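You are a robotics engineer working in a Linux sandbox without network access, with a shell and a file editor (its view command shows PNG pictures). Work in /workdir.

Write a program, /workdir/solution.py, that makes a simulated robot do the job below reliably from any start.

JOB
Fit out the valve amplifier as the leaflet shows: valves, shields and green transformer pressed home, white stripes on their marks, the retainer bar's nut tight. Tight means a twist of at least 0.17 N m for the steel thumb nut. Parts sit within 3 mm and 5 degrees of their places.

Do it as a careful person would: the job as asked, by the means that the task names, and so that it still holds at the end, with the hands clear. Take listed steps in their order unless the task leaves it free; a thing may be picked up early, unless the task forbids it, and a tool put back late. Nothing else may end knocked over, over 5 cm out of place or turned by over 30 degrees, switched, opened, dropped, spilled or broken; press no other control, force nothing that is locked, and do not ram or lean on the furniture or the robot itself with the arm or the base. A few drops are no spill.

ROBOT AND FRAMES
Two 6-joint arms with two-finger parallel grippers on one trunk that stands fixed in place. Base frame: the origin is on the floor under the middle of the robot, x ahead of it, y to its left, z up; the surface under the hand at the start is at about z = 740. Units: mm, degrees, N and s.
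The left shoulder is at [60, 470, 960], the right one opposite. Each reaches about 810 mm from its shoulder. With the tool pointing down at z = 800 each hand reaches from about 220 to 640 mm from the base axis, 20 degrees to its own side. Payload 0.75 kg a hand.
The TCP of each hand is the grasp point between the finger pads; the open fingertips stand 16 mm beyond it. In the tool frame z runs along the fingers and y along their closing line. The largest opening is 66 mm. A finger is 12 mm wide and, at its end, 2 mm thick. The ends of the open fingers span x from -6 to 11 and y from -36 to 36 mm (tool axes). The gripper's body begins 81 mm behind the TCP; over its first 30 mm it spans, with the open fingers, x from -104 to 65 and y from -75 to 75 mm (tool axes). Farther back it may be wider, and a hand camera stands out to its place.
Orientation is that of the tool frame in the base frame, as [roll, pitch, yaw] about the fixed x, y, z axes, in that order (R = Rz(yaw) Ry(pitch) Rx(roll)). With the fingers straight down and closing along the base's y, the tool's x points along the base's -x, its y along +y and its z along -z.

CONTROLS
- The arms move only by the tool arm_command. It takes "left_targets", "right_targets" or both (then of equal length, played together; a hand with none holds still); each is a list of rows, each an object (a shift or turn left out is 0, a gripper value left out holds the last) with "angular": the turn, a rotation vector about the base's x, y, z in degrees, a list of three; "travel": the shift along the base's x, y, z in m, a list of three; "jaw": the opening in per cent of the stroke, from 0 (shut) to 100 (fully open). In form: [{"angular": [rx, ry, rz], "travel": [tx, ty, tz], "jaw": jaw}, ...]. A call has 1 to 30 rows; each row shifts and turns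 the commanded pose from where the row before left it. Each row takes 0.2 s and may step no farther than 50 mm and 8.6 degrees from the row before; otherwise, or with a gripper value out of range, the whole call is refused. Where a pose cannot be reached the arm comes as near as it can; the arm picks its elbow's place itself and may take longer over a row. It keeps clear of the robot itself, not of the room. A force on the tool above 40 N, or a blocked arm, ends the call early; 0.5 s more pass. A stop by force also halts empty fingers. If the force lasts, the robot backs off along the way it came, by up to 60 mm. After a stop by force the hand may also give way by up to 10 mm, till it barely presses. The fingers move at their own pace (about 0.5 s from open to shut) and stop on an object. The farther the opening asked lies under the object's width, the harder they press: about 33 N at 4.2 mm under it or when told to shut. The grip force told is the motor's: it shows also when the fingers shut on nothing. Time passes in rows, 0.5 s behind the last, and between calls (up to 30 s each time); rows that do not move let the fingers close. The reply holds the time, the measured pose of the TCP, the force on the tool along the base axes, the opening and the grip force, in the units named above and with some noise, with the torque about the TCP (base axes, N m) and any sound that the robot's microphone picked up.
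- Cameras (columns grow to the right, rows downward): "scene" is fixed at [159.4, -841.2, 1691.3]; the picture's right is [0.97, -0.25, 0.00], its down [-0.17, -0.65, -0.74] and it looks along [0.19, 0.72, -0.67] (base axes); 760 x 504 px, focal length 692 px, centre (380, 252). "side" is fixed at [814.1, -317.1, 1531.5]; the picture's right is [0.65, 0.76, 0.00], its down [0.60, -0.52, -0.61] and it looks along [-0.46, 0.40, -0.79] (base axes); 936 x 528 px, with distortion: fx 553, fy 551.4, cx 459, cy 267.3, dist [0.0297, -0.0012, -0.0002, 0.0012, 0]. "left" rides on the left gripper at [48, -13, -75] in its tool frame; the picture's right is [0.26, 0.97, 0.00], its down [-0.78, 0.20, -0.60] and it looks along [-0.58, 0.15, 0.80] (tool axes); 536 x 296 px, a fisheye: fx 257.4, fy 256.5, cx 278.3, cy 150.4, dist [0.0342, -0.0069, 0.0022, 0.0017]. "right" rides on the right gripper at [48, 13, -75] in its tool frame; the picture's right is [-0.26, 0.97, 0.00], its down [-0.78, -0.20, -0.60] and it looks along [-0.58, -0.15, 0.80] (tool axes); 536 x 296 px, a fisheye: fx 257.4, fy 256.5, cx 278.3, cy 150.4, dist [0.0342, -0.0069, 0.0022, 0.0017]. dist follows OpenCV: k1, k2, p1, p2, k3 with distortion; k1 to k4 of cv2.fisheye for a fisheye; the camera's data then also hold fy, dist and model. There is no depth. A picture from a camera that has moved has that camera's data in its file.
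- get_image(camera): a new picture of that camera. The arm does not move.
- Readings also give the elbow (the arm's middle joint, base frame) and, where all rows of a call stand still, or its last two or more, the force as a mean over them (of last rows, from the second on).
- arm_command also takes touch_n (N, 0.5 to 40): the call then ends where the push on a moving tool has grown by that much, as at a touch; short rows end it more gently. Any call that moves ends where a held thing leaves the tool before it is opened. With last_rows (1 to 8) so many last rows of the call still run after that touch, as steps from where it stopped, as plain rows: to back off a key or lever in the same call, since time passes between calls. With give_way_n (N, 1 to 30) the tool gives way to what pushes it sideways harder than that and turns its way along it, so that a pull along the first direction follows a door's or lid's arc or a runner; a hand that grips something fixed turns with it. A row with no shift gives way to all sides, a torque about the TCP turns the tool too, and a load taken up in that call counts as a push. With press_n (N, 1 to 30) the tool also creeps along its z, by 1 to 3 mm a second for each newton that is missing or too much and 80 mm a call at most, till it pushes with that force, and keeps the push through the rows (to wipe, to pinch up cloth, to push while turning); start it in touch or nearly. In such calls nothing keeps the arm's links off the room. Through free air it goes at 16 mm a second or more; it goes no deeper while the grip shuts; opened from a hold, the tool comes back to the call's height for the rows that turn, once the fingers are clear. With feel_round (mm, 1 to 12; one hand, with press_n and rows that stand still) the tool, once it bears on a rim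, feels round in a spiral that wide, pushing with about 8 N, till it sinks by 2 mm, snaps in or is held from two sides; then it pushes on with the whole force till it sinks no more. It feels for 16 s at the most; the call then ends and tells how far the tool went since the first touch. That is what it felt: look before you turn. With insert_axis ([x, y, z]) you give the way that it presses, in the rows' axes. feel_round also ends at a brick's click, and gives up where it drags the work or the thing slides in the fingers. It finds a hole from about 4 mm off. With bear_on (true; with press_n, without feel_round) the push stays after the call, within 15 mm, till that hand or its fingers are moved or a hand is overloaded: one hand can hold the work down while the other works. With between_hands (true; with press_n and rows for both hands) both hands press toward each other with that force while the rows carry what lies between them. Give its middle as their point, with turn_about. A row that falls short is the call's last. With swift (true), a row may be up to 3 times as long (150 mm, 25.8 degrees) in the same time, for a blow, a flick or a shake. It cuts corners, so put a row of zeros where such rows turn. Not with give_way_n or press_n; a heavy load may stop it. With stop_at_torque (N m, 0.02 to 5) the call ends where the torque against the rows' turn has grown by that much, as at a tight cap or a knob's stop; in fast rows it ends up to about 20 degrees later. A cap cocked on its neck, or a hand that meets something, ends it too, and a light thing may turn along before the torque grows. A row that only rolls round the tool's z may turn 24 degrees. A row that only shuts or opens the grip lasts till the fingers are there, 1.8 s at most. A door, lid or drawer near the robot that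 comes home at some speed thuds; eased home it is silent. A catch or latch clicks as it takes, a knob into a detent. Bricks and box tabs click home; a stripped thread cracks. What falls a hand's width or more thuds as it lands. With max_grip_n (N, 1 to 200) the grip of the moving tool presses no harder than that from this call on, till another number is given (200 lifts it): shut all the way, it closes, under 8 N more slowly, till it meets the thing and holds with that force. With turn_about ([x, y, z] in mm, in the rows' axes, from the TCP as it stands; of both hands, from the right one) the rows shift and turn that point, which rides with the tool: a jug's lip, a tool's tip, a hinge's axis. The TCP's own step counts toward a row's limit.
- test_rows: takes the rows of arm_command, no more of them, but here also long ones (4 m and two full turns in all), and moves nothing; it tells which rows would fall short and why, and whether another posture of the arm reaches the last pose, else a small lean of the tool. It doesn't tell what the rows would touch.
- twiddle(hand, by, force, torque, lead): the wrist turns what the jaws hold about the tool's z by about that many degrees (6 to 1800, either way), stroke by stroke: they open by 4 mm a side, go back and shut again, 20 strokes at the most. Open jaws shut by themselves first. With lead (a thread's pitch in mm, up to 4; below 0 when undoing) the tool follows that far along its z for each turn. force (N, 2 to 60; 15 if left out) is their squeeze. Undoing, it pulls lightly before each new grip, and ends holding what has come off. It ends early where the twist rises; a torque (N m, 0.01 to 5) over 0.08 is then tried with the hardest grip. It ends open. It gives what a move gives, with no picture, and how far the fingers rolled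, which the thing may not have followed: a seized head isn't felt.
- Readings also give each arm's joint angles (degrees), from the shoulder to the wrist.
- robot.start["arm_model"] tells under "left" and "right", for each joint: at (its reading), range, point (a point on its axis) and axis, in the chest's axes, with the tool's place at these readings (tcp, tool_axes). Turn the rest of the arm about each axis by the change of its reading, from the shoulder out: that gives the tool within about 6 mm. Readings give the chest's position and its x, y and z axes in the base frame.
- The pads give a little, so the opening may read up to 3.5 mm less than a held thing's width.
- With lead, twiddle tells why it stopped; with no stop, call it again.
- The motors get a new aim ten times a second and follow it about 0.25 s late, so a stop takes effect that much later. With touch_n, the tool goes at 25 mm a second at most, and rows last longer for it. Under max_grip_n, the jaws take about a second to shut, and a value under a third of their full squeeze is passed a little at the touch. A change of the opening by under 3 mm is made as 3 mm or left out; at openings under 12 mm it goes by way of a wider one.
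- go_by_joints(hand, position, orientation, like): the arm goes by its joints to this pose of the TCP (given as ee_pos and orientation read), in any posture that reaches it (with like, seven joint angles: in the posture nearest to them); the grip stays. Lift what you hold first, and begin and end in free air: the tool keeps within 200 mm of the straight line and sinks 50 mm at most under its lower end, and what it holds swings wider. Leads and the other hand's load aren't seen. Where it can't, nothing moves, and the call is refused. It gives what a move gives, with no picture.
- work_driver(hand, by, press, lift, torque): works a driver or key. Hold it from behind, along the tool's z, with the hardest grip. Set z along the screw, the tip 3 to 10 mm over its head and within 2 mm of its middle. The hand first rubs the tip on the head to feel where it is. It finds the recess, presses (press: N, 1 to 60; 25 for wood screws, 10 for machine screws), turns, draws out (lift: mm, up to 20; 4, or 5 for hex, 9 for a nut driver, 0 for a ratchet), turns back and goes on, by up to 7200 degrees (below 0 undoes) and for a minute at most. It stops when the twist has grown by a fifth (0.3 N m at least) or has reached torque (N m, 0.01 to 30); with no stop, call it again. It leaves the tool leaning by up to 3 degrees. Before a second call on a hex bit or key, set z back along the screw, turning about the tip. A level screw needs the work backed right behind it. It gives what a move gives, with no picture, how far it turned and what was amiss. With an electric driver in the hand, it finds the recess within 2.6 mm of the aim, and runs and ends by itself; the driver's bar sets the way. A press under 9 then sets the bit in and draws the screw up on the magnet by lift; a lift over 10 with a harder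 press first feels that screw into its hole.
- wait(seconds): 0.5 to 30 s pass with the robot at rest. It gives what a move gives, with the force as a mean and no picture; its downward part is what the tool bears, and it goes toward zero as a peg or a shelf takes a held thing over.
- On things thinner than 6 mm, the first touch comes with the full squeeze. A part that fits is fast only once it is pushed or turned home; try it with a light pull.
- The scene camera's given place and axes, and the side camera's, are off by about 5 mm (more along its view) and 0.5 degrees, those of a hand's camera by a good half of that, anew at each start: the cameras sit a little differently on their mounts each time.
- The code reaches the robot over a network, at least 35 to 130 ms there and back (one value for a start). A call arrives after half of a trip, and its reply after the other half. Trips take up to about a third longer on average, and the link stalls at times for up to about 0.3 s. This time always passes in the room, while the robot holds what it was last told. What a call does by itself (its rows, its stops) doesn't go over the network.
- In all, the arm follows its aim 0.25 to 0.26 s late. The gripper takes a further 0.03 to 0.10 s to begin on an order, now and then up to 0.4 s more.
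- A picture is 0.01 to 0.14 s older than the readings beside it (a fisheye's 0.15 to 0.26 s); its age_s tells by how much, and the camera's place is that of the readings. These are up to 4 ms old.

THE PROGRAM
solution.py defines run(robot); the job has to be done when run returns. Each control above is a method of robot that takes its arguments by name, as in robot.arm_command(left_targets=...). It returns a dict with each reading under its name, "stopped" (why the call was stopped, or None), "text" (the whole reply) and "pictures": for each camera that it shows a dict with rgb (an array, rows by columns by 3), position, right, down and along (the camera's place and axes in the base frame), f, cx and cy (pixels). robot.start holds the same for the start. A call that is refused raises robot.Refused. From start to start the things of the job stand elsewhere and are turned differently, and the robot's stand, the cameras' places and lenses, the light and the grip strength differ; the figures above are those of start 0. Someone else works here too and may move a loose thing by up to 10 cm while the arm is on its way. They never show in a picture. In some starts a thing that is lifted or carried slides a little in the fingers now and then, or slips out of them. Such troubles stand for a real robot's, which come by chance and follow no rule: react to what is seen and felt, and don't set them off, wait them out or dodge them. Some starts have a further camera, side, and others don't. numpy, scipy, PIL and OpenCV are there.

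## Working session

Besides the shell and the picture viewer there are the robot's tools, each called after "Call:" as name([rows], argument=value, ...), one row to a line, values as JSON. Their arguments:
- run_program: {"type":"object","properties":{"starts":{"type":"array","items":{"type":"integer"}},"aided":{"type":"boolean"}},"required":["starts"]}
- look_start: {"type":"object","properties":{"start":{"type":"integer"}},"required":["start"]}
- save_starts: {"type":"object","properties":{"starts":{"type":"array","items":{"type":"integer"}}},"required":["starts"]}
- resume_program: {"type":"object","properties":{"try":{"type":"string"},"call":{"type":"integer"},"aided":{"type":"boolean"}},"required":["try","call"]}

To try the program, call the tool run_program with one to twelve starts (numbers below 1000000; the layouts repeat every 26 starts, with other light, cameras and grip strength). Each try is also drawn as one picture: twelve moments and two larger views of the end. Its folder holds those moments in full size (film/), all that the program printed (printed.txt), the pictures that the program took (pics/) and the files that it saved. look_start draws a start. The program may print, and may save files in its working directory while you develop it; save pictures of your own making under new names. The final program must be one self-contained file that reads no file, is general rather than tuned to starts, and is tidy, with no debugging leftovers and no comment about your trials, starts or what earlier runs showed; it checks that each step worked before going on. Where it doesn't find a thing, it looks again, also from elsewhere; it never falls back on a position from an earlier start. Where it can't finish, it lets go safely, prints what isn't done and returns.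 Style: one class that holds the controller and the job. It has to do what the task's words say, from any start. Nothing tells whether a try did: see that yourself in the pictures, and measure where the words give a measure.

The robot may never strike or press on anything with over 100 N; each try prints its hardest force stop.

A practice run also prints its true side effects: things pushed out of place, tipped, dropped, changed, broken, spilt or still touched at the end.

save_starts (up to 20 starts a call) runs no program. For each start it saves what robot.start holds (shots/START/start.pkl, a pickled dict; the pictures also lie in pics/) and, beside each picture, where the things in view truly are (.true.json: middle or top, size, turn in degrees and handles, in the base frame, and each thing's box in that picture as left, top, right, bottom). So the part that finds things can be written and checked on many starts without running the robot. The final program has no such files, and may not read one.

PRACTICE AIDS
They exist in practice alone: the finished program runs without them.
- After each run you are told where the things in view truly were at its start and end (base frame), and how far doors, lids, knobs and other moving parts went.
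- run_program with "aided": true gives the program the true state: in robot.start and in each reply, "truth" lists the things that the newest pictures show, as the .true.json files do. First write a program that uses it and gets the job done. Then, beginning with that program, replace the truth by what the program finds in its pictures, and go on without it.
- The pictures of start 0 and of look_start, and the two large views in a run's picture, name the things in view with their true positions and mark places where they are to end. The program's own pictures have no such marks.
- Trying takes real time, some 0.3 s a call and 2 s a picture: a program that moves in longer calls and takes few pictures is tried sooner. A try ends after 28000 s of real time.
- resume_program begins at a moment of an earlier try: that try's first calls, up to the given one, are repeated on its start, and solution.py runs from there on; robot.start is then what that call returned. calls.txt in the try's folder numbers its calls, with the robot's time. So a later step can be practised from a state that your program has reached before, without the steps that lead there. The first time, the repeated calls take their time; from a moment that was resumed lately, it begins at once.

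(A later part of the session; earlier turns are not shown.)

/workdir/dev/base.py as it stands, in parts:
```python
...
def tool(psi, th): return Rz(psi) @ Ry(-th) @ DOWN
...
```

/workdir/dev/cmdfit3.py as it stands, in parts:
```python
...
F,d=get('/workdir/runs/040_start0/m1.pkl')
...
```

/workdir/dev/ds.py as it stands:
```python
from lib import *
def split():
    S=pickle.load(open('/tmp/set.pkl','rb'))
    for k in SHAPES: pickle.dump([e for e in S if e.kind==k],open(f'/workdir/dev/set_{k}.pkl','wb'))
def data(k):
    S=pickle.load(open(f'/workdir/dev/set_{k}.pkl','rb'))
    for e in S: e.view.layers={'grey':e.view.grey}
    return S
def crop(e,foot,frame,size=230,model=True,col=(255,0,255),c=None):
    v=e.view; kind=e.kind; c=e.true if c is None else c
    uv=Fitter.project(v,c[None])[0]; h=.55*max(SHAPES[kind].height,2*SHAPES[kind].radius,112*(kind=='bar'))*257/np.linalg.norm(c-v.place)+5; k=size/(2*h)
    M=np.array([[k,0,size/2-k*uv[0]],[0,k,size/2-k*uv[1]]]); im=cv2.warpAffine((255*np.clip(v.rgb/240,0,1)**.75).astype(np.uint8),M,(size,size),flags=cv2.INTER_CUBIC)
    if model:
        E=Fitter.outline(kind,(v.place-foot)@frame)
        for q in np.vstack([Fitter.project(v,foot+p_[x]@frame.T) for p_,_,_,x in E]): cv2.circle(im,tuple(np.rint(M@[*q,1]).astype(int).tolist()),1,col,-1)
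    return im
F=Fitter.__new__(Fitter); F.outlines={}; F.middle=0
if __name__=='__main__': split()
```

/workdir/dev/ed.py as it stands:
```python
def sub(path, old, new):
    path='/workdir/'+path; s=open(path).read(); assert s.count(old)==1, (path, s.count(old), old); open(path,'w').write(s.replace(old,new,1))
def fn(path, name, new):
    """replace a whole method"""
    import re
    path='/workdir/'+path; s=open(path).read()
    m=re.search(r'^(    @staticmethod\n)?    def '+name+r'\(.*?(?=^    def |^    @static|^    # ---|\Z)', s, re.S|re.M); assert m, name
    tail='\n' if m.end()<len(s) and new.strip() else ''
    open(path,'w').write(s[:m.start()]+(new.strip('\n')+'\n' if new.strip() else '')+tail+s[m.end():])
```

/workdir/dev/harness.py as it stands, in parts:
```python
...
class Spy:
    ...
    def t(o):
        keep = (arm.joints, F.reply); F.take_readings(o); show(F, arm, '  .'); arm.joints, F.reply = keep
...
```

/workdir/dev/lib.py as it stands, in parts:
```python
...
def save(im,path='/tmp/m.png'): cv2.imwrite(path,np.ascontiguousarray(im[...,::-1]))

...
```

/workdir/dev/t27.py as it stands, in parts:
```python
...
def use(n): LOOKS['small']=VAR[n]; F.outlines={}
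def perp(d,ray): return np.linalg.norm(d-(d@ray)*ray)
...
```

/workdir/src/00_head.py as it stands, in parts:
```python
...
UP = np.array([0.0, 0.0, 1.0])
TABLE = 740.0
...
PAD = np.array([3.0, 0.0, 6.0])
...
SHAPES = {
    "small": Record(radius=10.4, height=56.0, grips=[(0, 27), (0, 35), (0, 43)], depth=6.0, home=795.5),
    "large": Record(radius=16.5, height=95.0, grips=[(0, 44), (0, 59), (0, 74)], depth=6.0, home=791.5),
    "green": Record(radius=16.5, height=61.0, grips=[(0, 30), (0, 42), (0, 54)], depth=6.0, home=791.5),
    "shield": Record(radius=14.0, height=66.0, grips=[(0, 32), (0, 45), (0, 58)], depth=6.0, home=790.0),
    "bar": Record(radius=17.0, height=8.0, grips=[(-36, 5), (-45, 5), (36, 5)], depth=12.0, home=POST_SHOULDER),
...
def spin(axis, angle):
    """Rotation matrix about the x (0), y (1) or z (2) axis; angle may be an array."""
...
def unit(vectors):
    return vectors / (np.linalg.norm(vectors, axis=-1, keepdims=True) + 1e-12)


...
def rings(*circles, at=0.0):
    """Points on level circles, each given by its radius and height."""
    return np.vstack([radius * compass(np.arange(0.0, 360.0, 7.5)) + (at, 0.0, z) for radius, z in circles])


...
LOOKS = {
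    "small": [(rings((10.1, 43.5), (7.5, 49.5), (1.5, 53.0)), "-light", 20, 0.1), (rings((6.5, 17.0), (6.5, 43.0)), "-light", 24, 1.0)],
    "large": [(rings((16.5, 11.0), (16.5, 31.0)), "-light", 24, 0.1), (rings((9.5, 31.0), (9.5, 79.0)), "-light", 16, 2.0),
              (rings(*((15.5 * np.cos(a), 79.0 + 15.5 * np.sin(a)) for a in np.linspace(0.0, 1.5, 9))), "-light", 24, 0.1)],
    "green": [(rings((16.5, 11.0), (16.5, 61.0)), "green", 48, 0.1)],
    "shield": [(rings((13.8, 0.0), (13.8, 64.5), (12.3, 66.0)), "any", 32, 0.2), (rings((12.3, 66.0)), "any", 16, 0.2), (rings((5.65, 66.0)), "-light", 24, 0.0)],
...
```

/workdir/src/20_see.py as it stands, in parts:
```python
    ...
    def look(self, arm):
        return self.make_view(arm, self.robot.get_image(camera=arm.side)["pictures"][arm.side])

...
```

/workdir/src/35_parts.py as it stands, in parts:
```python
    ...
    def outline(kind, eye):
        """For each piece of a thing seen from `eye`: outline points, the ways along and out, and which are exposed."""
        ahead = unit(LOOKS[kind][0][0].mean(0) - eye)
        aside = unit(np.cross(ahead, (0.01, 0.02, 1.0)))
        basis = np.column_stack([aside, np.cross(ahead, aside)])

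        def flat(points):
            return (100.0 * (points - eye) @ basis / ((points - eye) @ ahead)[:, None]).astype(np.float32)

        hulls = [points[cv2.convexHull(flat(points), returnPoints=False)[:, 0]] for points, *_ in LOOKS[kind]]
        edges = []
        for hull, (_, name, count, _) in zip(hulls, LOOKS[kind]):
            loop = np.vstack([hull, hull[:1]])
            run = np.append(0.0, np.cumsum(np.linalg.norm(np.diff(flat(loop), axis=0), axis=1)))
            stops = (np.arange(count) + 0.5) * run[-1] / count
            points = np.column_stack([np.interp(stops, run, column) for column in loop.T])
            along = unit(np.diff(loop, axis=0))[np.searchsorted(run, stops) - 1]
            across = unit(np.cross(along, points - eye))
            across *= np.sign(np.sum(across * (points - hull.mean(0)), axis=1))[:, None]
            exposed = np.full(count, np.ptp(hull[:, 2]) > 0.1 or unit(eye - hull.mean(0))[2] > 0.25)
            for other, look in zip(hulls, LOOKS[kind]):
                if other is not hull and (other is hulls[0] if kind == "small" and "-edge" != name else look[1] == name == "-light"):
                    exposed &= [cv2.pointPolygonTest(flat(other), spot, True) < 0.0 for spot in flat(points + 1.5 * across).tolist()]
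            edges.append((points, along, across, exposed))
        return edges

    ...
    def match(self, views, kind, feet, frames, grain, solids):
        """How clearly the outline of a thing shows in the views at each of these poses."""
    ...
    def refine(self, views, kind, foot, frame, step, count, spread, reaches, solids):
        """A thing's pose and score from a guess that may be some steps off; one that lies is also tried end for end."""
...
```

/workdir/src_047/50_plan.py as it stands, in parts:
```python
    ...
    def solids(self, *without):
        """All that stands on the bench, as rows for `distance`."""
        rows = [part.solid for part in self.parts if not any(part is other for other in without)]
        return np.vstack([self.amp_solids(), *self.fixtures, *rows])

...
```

```bash
cd /workdir/dev; export PYTHONPATH=$PYTHONPATH:.; cat > t31.py <<'E'
from t27 import *
S=[e for e in data('small') if e.gripped and not (e.start==27 and e.view.arm.side=='right')]
def insp(e,foot,frame):
    view=e.view; kind=e.kind
    basis = np.column_stack([np.cross(view.tool[1][:, 1], frame[:, 2]), view.tool[1][:, 1], frame[:, 2]])
    pad = view.tool[0] + view.tool[1] @ PAD
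    spread = (0.5, 1.5, 1.5, 1.5, 0.3, 0.01)
    fit = F.fit([view], kind, foot, frame, spread, (5, 3, 2), (pad - foot) @ frame, None, basis)
    slips = np.stack(np.meshgrid(np.arange(-6.0, 6.1, 1.5), np.arange(-15.0, 6.1, 1.5), np.arange(-18.0, 18.1, 3.0)), -1).reshape(-1, 3)
    turns = basis @ spin(1, slips[:, 2]) @ basis.T
    feet, frames = pad + turns @ (foot - pad) + slips[:, :2] @ basis[:, ::2].T, turns @ frame
    size = np.linalg.norm(slips * (4.0, 1.0, 2.5), axis=1)
    best = np.argmax(F.match([view], kind, feet, frames, 1.5, ()) - 0.008 * size)
    slid = F.fit([view], kind, feet[best], frames[best], spread, (5, 3, 2), (pad - foot) @ frame, None, basis)
    for f in (fit,slid): f.m=F.match([view],kind,f.foot[None],f.frame[None],1.5,())[0]
    return fit,slid,basis
print(len(S))
for n in sys.argv[1:]:
    use(n); o=[]; t0=time.time()
    for e in S:
        a,b,B=insp(e,e.foot,e.frame); c,d,_=insp(e,e.foot+7*e.frame[:,2],e.frame); ray=unit(e.foot+40*e.frame[:,2]-e.view.place)
        pick=lambda f,s: s if s.share>max(f.share+.18,.5) else f
        o.append((a.share,a.m,perp(a.foot+28*a.frame[:,2]-e.true,ray),pick(a,b) is b,np.linalg.norm(a.foot-e.foot),np.linalg.norm(pick(c,d).foot-a.foot),np.linalg.norm(d.foot-a.foot),d.share-c.share,d.m-c.m,b.m-a.m,np.linalg.norm(b.foot-a.foot))); e.view.layers={'grey':e.view.grey}
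        if o[-1][3] or o[-1][0]<.4: print('   ',e.tag,np.round(o[-1],2))
    o=np.array(o); print(n,'share q2,10,50',np.quantile(o[:,0],[.02,.1,.5]),'m',np.quantile(o[:,1],[.02,.1,.5]),'err',np.quantile(o[:,2],[.5,.9]),'false slips',o[:,3].sum(),'moved',np.quantile(o[:,4],[.5,.9]),'slip missed',(o[:,5]>3).sum(),'search wrong',(o[:,6]>3).sum(),'gain share',np.quantile(o[:,7],[.1,.5]),'gain m',np.quantile(o[:,8],[.1,.5]),'false gain m',np.sort(o[o[:,10]>2,9])[::-1][:8],'%.0fs'%(time.time()-t0),flush=True)
E
python3 t31.py old b c
```

```text
188
    044_start2/m3:3 [0.5  0.39 1.15 1.   1.13 9.04 1.98 0.09 0.14 0.18 1.54]
    044_start4/m3:3 [ 0.41  0.52  8.6   1.    0.26  7.66  1.07 -0.03  0.37  0.13  1.06]
    044_start7/m4:3 [0.67 0.47 0.78 1.   0.12 1.24 1.24 0.42 0.59 0.19 1.55]
    044_start8/m1:2 [0.67 0.43 3.48 1.   0.35 2.18 2.18 0.33 0.38 0.16 3.62]
    044_start8/m7:2 [0.45 0.41 3.4  1.   0.85 1.52 1.52 0.44 0.45 0.09 1.88]
    047_start27/m7:3 [ 0.39  0.23 19.95  0.    0.26  7.14  9.7  -0.01 -0.01  0.02  0.06]
    047_start27/m7:5 [ 0.37  0.18 19.54  0.    1.04  6.05 12.74 -0.03 -0.01  0.12  4.93]
    047_start27/m8:0 [ 0.38  0.23 19.96  0.    0.24  7.54 11.39  0.14 -0.36  0.11  3.05]
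    047_start31/m4:4 [ 0.4   0.28  4.95  1.    0.5   6.03  7.38 -0.02  0.08  0.12  5.44]
    047_start36/m11:2 [ 0.37 -0.22  1.35  0.    0.65  7.38 12.55  0.07  0.15  0.61 13.25]
    047_start40/m5:33 [0.52 0.06 4.74 1.   0.15 5.91 5.91 0.28 0.26 0.4  5.9 ]
    047_start40/m13:3 [ 0.3  -0.33  1.14  1.    0.28  7.96  7.48  0.28  0.64  1.04 11.06]
    047_start40/m13:4 [ 0.43 -0.33  0.6   1.    0.13  6.97  7.98  0.12  0.83  1.03 11.42]
    047_start40/m14:0 [ 0.38 -0.49  1.91  0.    0.55  7.85  7.24  0.13  0.61  1.11  9.51]
    047_start40/m14:1 [ 0.37 -0.25  0.55  0.    0.62  6.93  9.84  0.18  0.41  0.99 12.64]
old share q2,10,50 [0.37 0.46 0.66] m [-0.33  0.17  0.46] err [1.22 3.35] false slips 9.0 moved [0.39 1.09] slip missed 107 search wrong 84 gain share [-0.01  0.27] gain m [0.09 0.38] false gain m [1.11 1.1  1.04 1.04 1.03 0.99 0.61 0.58] 9s
    044_start4/m3:2 [ 0.36 -0.06  9.74  0.    0.47  8.98 12.37  0.07  0.27  0.29 15.1 ]
    047_start27/m7:2 [ 0.33  0.06 19.52  0.    1.65  8.52  5.49 -0.02  0.13  0.06  2.46]
    047_start27/m7:3 [ 0.37  0.05 20.45  0.    0.65  7.75  7.68  0.01 -0.    0.05  3.31]
    047_start27/m8:0 [ 0.37 -0.01 20.74  0.    0.9   7.33 12.82  0.02  0.08  0.1   2.61]
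    047_start31/m4:3 [ 0.48  0.16  4.4   1.    0.5   6.88  5.76 -0.    0.03  0.21  4.35]
    047_start40/m5:31 [0.54 0.11 4.8  1.   0.9  7.35 7.7  0.17 0.34 0.51 6.8 ]
    047_start40/m5:32 [0.53 0.18 3.91 1.   2.13 5.93 5.93 0.19 0.28 0.22 6.9 ]
b share q2,10,50 [0.45 0.57 0.73] m [0.05 0.21 0.45] err [1.1  3.54] false slips 3.0 moved [0.64 1.38] slip missed 103 search wrong 42 gain share [0.08 0.19] gain m [0.13 0.27] false gain m [0.51 0.4  0.36 0.31 0.29 0.22 0.22 0.21] 23s
    044_start4/m3:2 [ 0.38 -0.07 10.15  0.    0.81  9.41 12.87  0.1   0.21  0.28 14.69]
    047_start27/m7:2 [ 0.3   0.05 18.55  0.    0.64  7.45  3.97 -0.    0.11  0.05  3.45]
    047_start27/m7:3 [ 0.34  0.07 20.45  0.    0.65  7.75  2.89 -0.09  0.09 -0.01  0.22]
    047_start27/m8:0 [ 0.34  0.01 20.84  0.    1.09  7.43 13.5   0.05  0.1   0.06  2.52]
    047_start31/m4:2 [ 0.55  0.24  7.05  1.    0.44  7.32  7.34  0.   -0.01  0.2   6.15]
    047_start31/m4:3 [ 0.44  0.16  4.43  1.    0.42  7.    5.73 -0.07  0.02  0.18  4.34]
    047_start40/m5:30 [ 0.45  0.06  5.63  1.    0.27  6.83  5.57 -0.02  0.03  0.38  6.38]
    047_start40/m5:31 [0.49 0.15 4.88 1.   0.38 7.41 7.77 0.14 0.38 0.44 6.89]
    047_start40/m5:32 [0.5  0.14 3.87 1.   2.17 4.02 6.48 0.02 0.04 0.22 6.95]
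    047_start40/m5:33 [0.54 0.14 3.71 1.   1.68 4.5  6.3  0.14 0.16 0.34 6.58]
    047_start40/m13:4 [0.53 0.23 0.57 1.   0.31 6.75 6.75 0.19 0.29 0.1  7.74]
c share q2,10,50 [0.4  0.57 0.72] m [0.05 0.18 0.44] err [1.09 3.54] false slips 7.0 moved [0.64 1.31] slip missed 107 search wrong 40 gain share [0.08 0.18] gain m [0.1  0.28] false gain m [0.44 0.38 0.34 0.28 0.27 0.25 0.24 0.22] 28s
```

```bash
cd /workdir/dev; export PYTHONPATH=$PYTHONPATH:.; cat > t32.py <<'E'
import sys; sys.argv=sys.argv[:1]
from t31 import *
use('b'); ims=[]
for e in S:
    if e.start==27: continue
    a,b,B=insp(e,e.foot,e.frame); c,d,_=insp(e,e.foot+7*e.frame[:,2],e.frame)
    if np.linalg.norm(d.foot-a.foot)>3 and len(ims)<30:
        im=crop(e,a.foot,a.frame,250,c=a.foot+28*a.frame[:,2]); ims.append(im); cv2.putText(im,f'{e.tag[4:]} {a.m:.2f} {d.m:.2f}',(2,12),0,.4,(255,255,0)); cv2.putText(im,str(((d.foot-a.foot)@B).round(1)),(2,26),0,.4,(255,255,0))
    e.view.layers={'grey':e.view.grey}
while len(ims)%6: ims.append(ims[0]*0)
save(np.vstack([np.hstack(ims[i:i+6]) for i in range(0,len(ims),6)]))
E
python3 t32.py
```

```text
188
```

View /tmp/m.png

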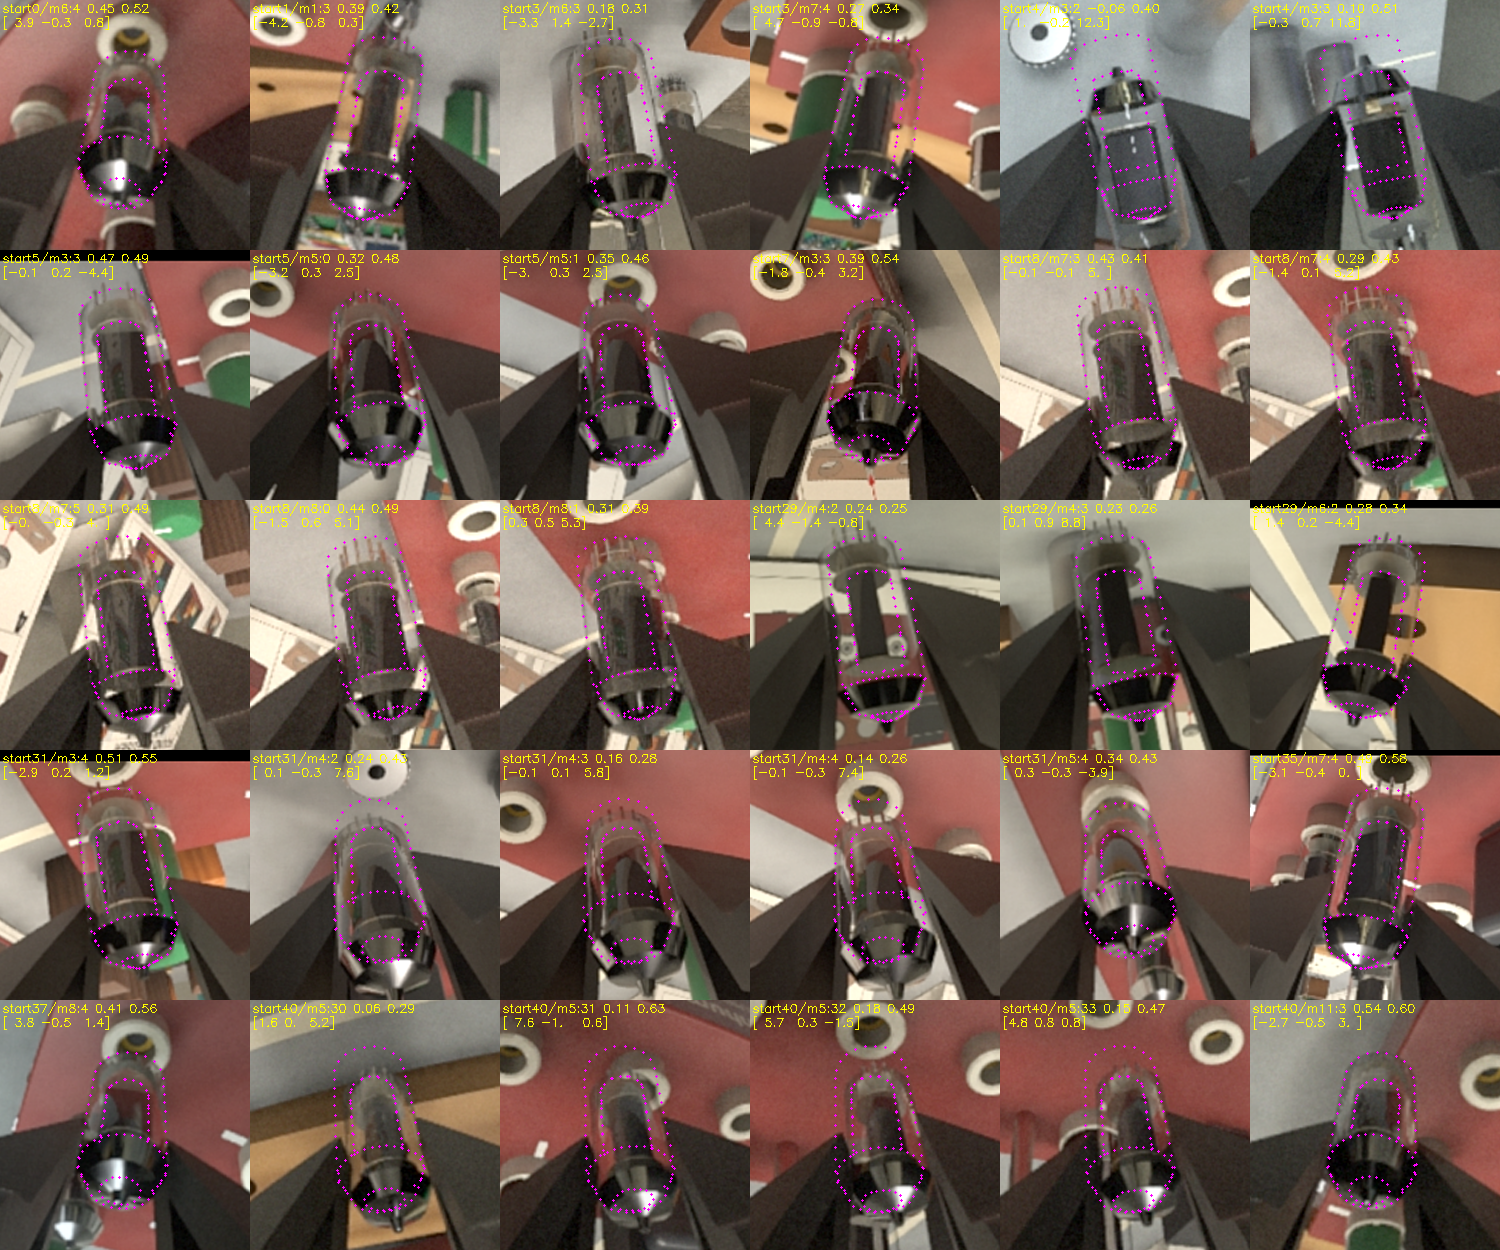

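```bash
cd /workdir/dev; export PYTHONPATH=$PYTHONPATH:.; cat > t33.py <<'E'
from t27 import *
use('b')
def insp(e,foot,frame):
    view=e.view; kind=e.kind
    basis = np.column_stack([np.cross(view.tool[1][:, 1], frame[:, 2]), view.tool[1][:, 1], frame[:, 2]])
    pad = view.tool[0] + view.tool[1] @ PAD
    spread = (1.0, 1.0, 1.5, 1.5, 3.0, 1.5) if kind == "bar" else (0.5, 1.5, 1.5, 1.5, 0.3, 0.01)
    fit = F.fit([view], kind, foot, frame, spread, (5, 3, 2), (pad - foot) @ frame, None, basis)
    slips = np.stack(np.meshgrid(np.arange(-6.0, 6.1, 1.5), np.arange(-15.0, 6.1, 1.5), np.arange(-18.0, 18.1, 3.0)), -1).reshape(-1, 3)
    turns = basis @ spin(1, slips[:, 2]) @ basis.T
    feet, frames = pad + turns @ (foot - pad) + slips[:, :2] @ basis[:, ::2].T, turns @ frame
    size = np.linalg.norm(slips * (4.0, 1.0, 0.5 if kind == "bar" else 2.5), axis=1)
    best = np.argmax(F.match([view], kind, feet, frames, 1.5, ()) - 0.008 * size)
    slid = F.fit([view], kind, feet[best], frames[best], spread, (5, 3, 2), (pad - foot) @ frame, None, basis)
    for f in (fit,slid): f.m=F.match([view],kind,f.foot[None],f.frame[None],1.5,())[0]; f.s=f.m+f.share/2; f.e=(f.foot+f.frame[:,2]*SHAPES[kind].height/2-e.true)
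    slid.slip=slips[best]
    return fit,slid,basis
for k in sys.argv[1:]:
    S=[e for e in data(k) if e.gripped and e.start!=27]; o=[]; rng=np.random.default_rng(0)
    for e in S:
        a,b,B=insp(e,e.foot,e.frame); dz=6*e.frame[:,2]; c,d,_=insp(e,e.foot+dz,e.frame); e.view.layers={'grey':e.view.grey}
        o.append((a.s,d.s-c.s,d.share-c.share,np.linalg.norm(d.foot-a.foot),np.linalg.norm(c.foot-a.foot)))
        if np.linalg.norm(a.foot-b.foot)>2.5 and b.s>a.s+.1: print('  ',e.tag,'ds %.2f dshare %.2f'%(b.s-a.s,b.share-a.share),b.slip,'err',(a.e@B).round(1),'->',(b.e@B).round(1))
    o=np.array(o); print(k,len(S),'score',np.quantile(o[:,0],[.02,.1,.5]),'gain on 6mm slip: score',np.quantile(o[:,1],[.1,.25,.5]),'share',np.quantile(o[:,2],[.1,.25,.5]),'resid',np.quantile(o[:,3],[.5,.9]),'unsearched',np.quantile(o[:,4],[.5,.9]),flush=True)
E
python3 t33.py small large green shield nut bar
```

```text
   044_start2/m5:4 ds 0.13 dshare -0.04 [ 0.  -1.5  0. ] err [ 4.6 -0.2 -4.3] -> [ 4.6  0.2 -6.8]
   044_start3/m6:3 ds 0.11 dshare 0.02 [-3.  -1.5  3. ] err [ 1.7 -1.2 -1.6] -> [-2.1 -0.3 -3.7]
   044_start4/m3:2 ds 0.31 dshare 0.05 [  0. -15.   3.] err [ 0.2  2.7 -9.4] -> [  0.1   3.6 -24.4]
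   044_start4/m3:3 ds 0.16 dshare 0.11 [ 0.   4.5 -3. ] err [ 0.3 -1.9 -9.2] -> [ 0.4 -2.3 -2.9]
   044_start5/m5:1 ds 0.14 dshare 0.07 [-3.  3.  0.] err [ 3.2  1.1 -2.6] -> [ 0.2  1.  -0.1]
   044_start7/m5:3 ds 0.10 dshare 0.14 [ 0. -3.  0.] err [ 1.7  0.1 -1.8] -> [ 1.8  0.2 -4.6]
   044_start8/m7:4 ds 0.24 dshare 0.16 [-3.  6.  0.] err [ 1.7 -1.  -4.4] -> [-1.  -0.5  1.1]
   044_start8/m7:5 ds 0.24 dshare 0.10 [-1.5  4.5  0. ] err [ 3.4 -0.2 -4.3] -> [2.  0.2 0.1]
   044_start8/m8:1 ds 0.13 dshare 0.08 [-3.   4.5 -3. ] err [ 1.8 -1.5 -5.2] -> [-0.4 -0.8  0.4]
   047_start31/m4:2 ds 0.29 dshare 0.15 [1.5 6.  0. ] err [-0.9 -0.1 -9. ] -> [ 0.7 -0.1 -2.8]
   047_start31/m4:3 ds 0.31 dshare 0.18 [0.  4.5 0. ] err [ 0.3 -0.1 -6.1] -> [ 0.3  0.7 -1.7]
   047_start31/m4:4 ds 0.21 dshare 0.13 [1.5 6.  0. ] err [ 0.3  0.5 -7.5] -> [ 1.7  0.8 -0.8]
   047_start40/m5:30 ds 0.47 dshare 0.15 [ 3.   4.5 -3. ] err [-9.4  3.4  1. ] -> [-5.7  4.5  4.5]
   047_start40/m5:31 ds 0.63 dshare 0.25 [ 4.5  1.5 -3. ] err [-8.4  1.2  0.7] -> [-3.3  0.9  2. ]
   047_start40/m5:32 ds 0.33 dshare 0.23 [ 1.5  6.  -6. ] err [-8.6 -0.4  2.5] -> [-5.8  0.1  6.1]
   047_start40/m5:33 ds 0.44 dshare 0.16 [ 4.5  1.5 -3. ] err [-8.7 -0.4  2.6] -> [-3.6  0.6  2.5]
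   047_start40/m9:1 ds 0.22 dshare 0.00 [0. 3. 0.] err [-5.4 -0.8  3.9] -> [-5.5 -0.7  6.7]
   047_start40/m13:3 ds 0.14 dshare 0.04 [-1.5 -7.5 -3. ] err [-1.1 -0.  -5.2] -> [ -2.7  -0.5 -10.6]
   047_start40/m13:4 ds 0.21 dshare 0.11 [-3. -9. -6.] err [-1.3 -1.  -3.1] -> [ -4.2  -1.2 -11. ]
   047_start40/m13:5 ds 0.11 dshare -0.08 [ 0.  -4.5 -6. ] err [-1.1  0.7 -5.3] -> [-1.2  0.8 -8.9]
   047_start40/m14:0 ds 0.36 dshare 0.11 [-3.  -4.5 12. ] err [-0.9  0.3 -4.8] -> [-4.6  0.8 -7.2]
   047_start40/m14:1 ds 0.21 dshare 0.12 [ 0. -3. -6.] err [-0.9 -0.5 -3.4] -> [-0.8  0.  -6.4]
small 176 score [0.39 0.55 0.83] gain on 6mm slip: score [0.19 0.27 0.36] share [0.06 0.13 0.2 ] resid [1.66 5.59] unsearched [6.54 7.71]
   044_start4/m11:6 ds 0.36 dshare 0.43 [-4.5  1.5  0. ] err [ 3.9  1.  -0.1] -> [-0.4  0.2  2.1]
   044_start5/m8:6 ds 0.14 dshare 0.14 [ 0. -3.  0.] err [ 1.8 -0.2 -0.1] -> [ 1.7 -0.8 -2.7]
   044_start7/m2:2 ds 0.12 dshare -0.11 [ 1.5 -7.5  3. ] err [1.8 0.5 0.5] -> [ 3.   0.4 -6.4]
   044_start7/m2:5 ds 0.18 dshare -0.10 [-1.5  1.5 -3. ] err [-0.9  1.1 -1.1] -> [-1.9  1.1  1.7]
   044_start7/m2:7 ds 0.17 dshare -0.06 [ 0.  -4.5  0. ] err [ 0.6  0.  -1.6] -> [ 0.9  0.4 -4.5]
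   047_start29/m2:5 ds 0.33 dshare 0.07 [ 0.  -1.5  3. ] err [-0.4 -0.8  1.1] -> [-0.2 -0.8 -0.7]
   047_start29/m2:6 ds 0.25 dshare 0.08 [ 0. -3.  0.] err [-1.2  0.1  1.5] -> [-1.2  0.1 -1.6]
   047_start30/m9:2 ds 0.11 dshare -0.22 [-1.5  1.5 -6. ] err [1.7 0.2 1.2] -> [-0.2 -0.1  2.6]
   047_start35/m2:9 ds 0.25 dshare 0.12 [-3.   1.5  0. ] err [0.1 1.1 1.4] -> [-2.8  1.4  1.8]
   047_start36/m4:16 ds 0.21 dshare -0.23 [ 1.5 -3.  -3. ] err [-0.6 -0.3  0.6] -> [ 1.  -1.4 -1.4]
   047_start36/m5:5 ds 0.15 dshare -0.14 [ 0. -3.  0.] err [-1.8  0.5  1.1] -> [-1.2  1.  -1.4]
   047_start36/m6:1 ds 0.20 dshare 0.08 [ 1.5 -3.   0. ] err [ 0.2 -0.2  1.5] -> [ 1.6  0.3 -1.5]
   047_start36/m7:3 ds 0.23 dshare -0.15 [-1.5 -4.5  3. ] err [-0.9 -1.6  0.8] -> [-3.2 -1.7 -3. ]
   047_start36/m17:3 ds 0.63 dshare 0.25 [ 0. -6.  0.] err [-0.4  0.5  6.7] -> [-0.6  0.3  1.1]
   047_start37/m2:7 ds 0.14 dshare -0.06 [ 0.  0. -3.] err [0.2 1.8 1. ] -> [1.4 0.4 0.8]
   047_start37/m2:8 ds 0.23 dshare 0.04 [-3.   1.5 -6. ] err [-0.7  1.8  1. ] -> [-0.9  1.7  2. ]
   047_start37/m2:11 ds 0.17 dshare -0.03 [-3.   1.5 -6. ] err [-0.7  1.8  1. ] -> [-0.9  1.7  1.9]
   047_start37/m2:13 ds 0.21 dshare 0.00 [ 0.   1.5 -3. ] err [-0.4 -1.   1.7] -> [ 0.8 -0.6  1.9]
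   047_start37/m3:2 ds 0.23 dshare -0.18 [-1.5  1.5 -6. ] err [-0.6 -0.8  1.2] -> [ 0.5 -0.5  2.3]
   047_start37/m3:6 ds 0.30 dshare 0.02 [-1.5  0.   3. ] err [-3.2  0.9  2. ] -> [-6.1  0.7  1.9]
   047_start37/m5:4 ds 0.39 dshare 0.07 [ 3.  0. -6.] err [ 0.  -0.9  1.2] -> [ 6.1 -0.8  1.1]
   047_start38/m6:2 ds 0.13 dshare -0.02 [0.  1.5 3. ] err [-0.3  1.2  1.7] -> [-0.7  1.3  2.2]
   047_start40/m3:2 ds 0.15 dshare -0.06 [-3.  0.  3.] err [-1.  -0.3  0.6] -> [-4.6  0.4  0.7]
large 286 score [0.56 0.73 0.96] gain on 6mm slip: score [0.3  0.41 0.52] share [0.14 0.22 0.32] resid [1.23 3.86] unsearched [5.78 6.7 ]
   044_start3/m1:2 ds 0.13 dshare 0.01 [ 0.  0. -3.] err [ 2.6 -0.7 -0.2] -> [ 3.8 -0.8 -0.1]
green 107 score [1.07 1.12 1.24] gain on 6mm slip: score [0.43 0.5  0.58] share [0.14 0.25 0.34] resid [0.31 2.54] unsearched [5.52 6.32]
   047_start31/m12:4 ds 0.20 dshare -0.06 [ 6.  -1.5  6. ] err [-1.2  0.1 -0.6] -> [ 4.7 -0.2 -2.2]
shield 172 score [0.68 1.06 1.21] gain on 6mm slip: score [0.45 0.63 0.8 ] share [0.18 0.4  0.57] resid [0.11 1.93] unsearched [5.83 7.11]
nut 32 score [0.54 1.03 1.19] gain on 6mm slip: score [0.54 0.84 0.94] share [0.44 0.56 0.63] resid [0.41 1.73] unsearched [6.22 7.47]
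bar 30 score [0.91 0.94 1.08] gain on 6mm slip: score [0.62 0.68 0.75] share [0.43 0.48 0.55] resid [0.15 1.79] unsearched [5.92 7.29]
```

```bash
cd /workdir/dev; export PYTHONPATH=$PYTHONPATH:.; cat > t34.py <<'E'
from ds import *
S=[e for e in data('large') if e.start!=27]; rng=np.random.default_rng(1); ims=[]
for i in rng.choice(len(S),18,replace=False):
    e=S[i]; im=crop(e,e.foot,e.frame,250,c=e.foot+48*e.frame[:,2]); cv2.putText(im,e.tag[4:],(2,12),0,.4,(255,255,0)); ims.append(im)
save(np.vstack([np.hstack(ims[i:i+6]) for i in range(0,len(ims),6)]))
E
python3 t34.py
```

```text
(no output)
```

View /tmp/m.png

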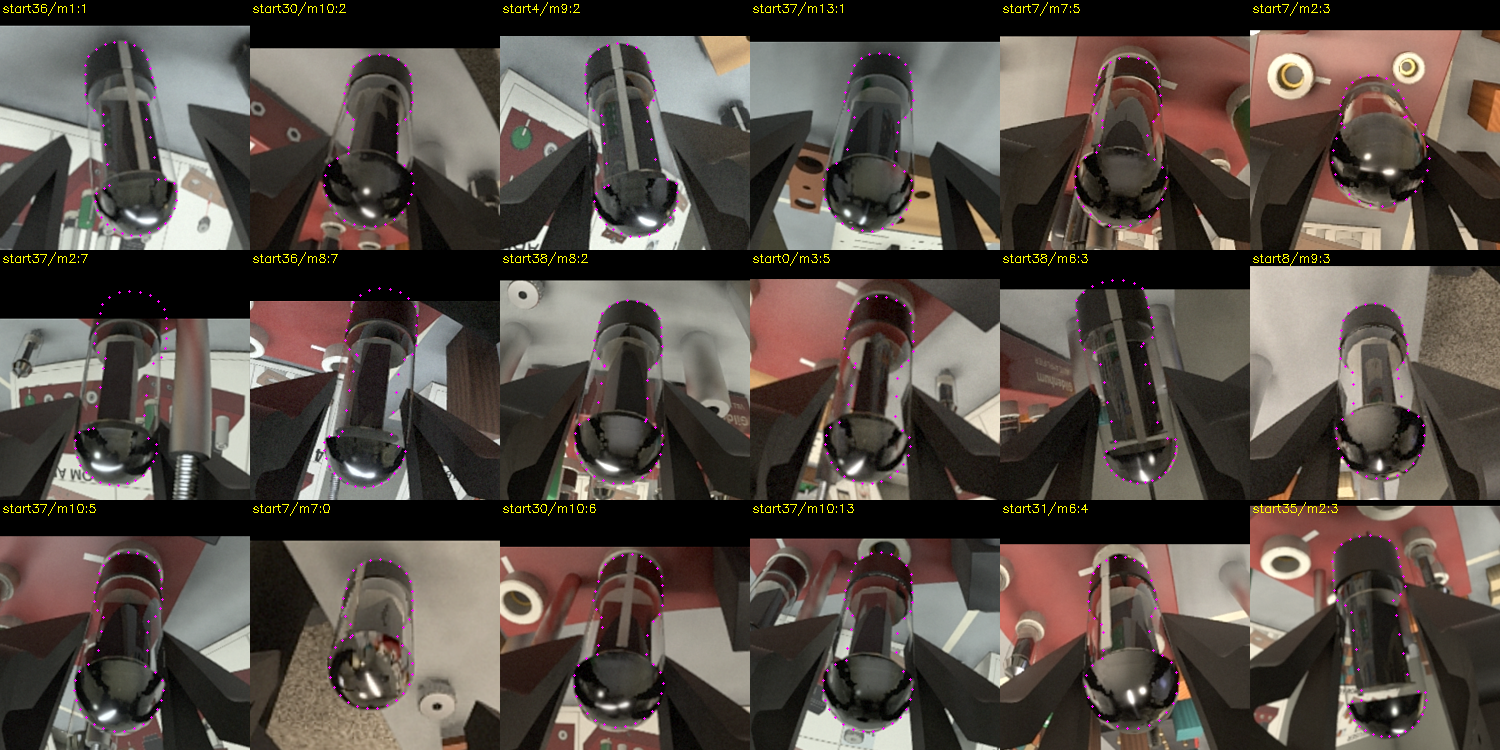

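```bash
cd /workdir/dev; export PYTHONPATH=$PYTHONPATH:.; python3 - <<'E'
from ed import *
sub('src/35_parts.py','''(other is hulls[0] if kind == "small" and "-edge" != name else look[1] == name == "-light")''','''(look[1] == name == "-light" or look is LOOKS[kind][0] and look[1] == "edge" and name != "-edge")''')
E
cat > t35.py <<'E'
from t33 import *
E
sed -i 's/^for k in sys.argv\[1:\]:/for k in sys.argv[1:] if __name__=="__main__" else ():/' t33.py
cat >> t35.py <<'E'
DOME=rings(*((15.5 * np.cos(a), 79.0 + 15.5 * np.sin(a)) for a in np.linspace(0.0, 1.5, 9))); BASE=rings((16.5, 11.0), (16.5, 31.0)); ANO=rings((9.5, 31.0), (9.5, 79.0)); GL=rings((15.8,33.),(15.8,79.))
LV={'old':[(BASE,"-light",24,.1),(ANO,"-light",16,2.),(DOME,"-light",24,.1)],
 'a':[(DOME,"edge",32,.1),(BASE,"-light",24,.1),(ANO,"-light",16,2.)],
 'b':[(DOME,"edge",32,.1),(BASE,"-light",24,.1),(ANO,"-light",16,2.),(GL,"edge",32,.1)],
 'c':[(DOME,"edge",32,.1),(BASE,"-light",24,.1),(ANO,"-light",16,2.),(GL,"edge",32,.1),(BASE,"edge",24,.1)],
 'd':[(DOME,"edge",32,.1),(BASE,"-light",24,.1),(ANO,"-light",16,2.),(GL,"edge",32,.1),(BASE,"edge",24,.1),(ANO,"edge",16,2.)]}
A=[e for e in data('large') if e.start!=27]
for n in sys.argv[1:]:
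    LOOKS['large']=LV[n]; F.outlines={}; o=[]; p=[]; rng=np.random.default_rng(0)
    for e in A:
        ray=unit(e.true-e.view.place)
        if e.gripped:
            a,b,B=insp(e,e.foot,e.frame); c,d,_=insp(e,e.foot+6*e.frame[:,2],e.frame)
            o.append((a.s,d.s-c.s,np.linalg.norm(d.foot-a.foot),np.linalg.norm(d.e),np.linalg.norm(a.e),np.linalg.norm(a.foot-b.foot)>2.5 and b.s>a.s+.2))
        elif e.t['tilt']<10 and e.true[2]<805:
            foot=e.true-47.5*UP; g=foot+np.append(rng.normal(0,2.5,2),0); so=e.solids[e.solids[:,6]>TABLE+20]
            f=F.refine([e.view],'large',g,np.eye(3),1.5,5,(5,5,.5,.5,.5,.01),(3,2),so); p.append((perp(f.foot-foot,ray),f.score))
        e.view.layers={'grey':e.view.grey}
    o=np.array(o); p=np.array(p); q=np.quantile; print(n,'held score',q(o[:,0],[.02,.1,.5]),'gain',q(o[:,1],[.1,.5]),'resid',q(o[:,2],[.5,.9]),'err searched',q(o[:,3],[.5,.9]),'err',q(o[:,4],[.5,.9]),'switch',o[:,5].sum(),'| loose',len(p),q(p[:,0],[.5,.9,1]),q(p[:,1],[.02,.5]),flush=True)
E
python3 t35.py old a b c d
```

```text
old held score [0.56 0.73 0.96] gain [0.3  0.52] resid [1.23 3.86] err searched [2.18 4.38] err [1.59 2.8 ] switch 13.0 | loose 100 [1.25 2.77 6.04] [0.56 0.96]
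a held score [0.59 0.81 1.02] gain [0.46 0.68] resid [1.35 3.8 ] err searched [1.92 3.51] err [1.5  2.64] switch 6.0 | loose 100 [1.25 2.67 5.95] [0.63 1.02]
b held score [0.64 0.81 1.01] gain [0.37 0.6 ] resid [1.06 3.01] err searched [1.89 3.48] err [1.51 2.63] switch 3.0 | loose 100 [1.28 2.58 6.29] [0.7  1.02]
c held score [0.62 0.78 0.98] gain [0.33 0.54] resid [0.39 2.81] err searched [1.67 3.25] err [1.51 2.7 ] switch 7.0 | loose 100 [1.21 2.53 5.81] [0.67 1.01]
d held score [0.63 0.79 0.96] gain [0.31 0.47] resid [0.34 3.24] err searched [1.64 3.28] err [1.5  2.69] switch 8.0 | loose 100 [1.18 2.49 5.84] [0.68 1.  ]
```

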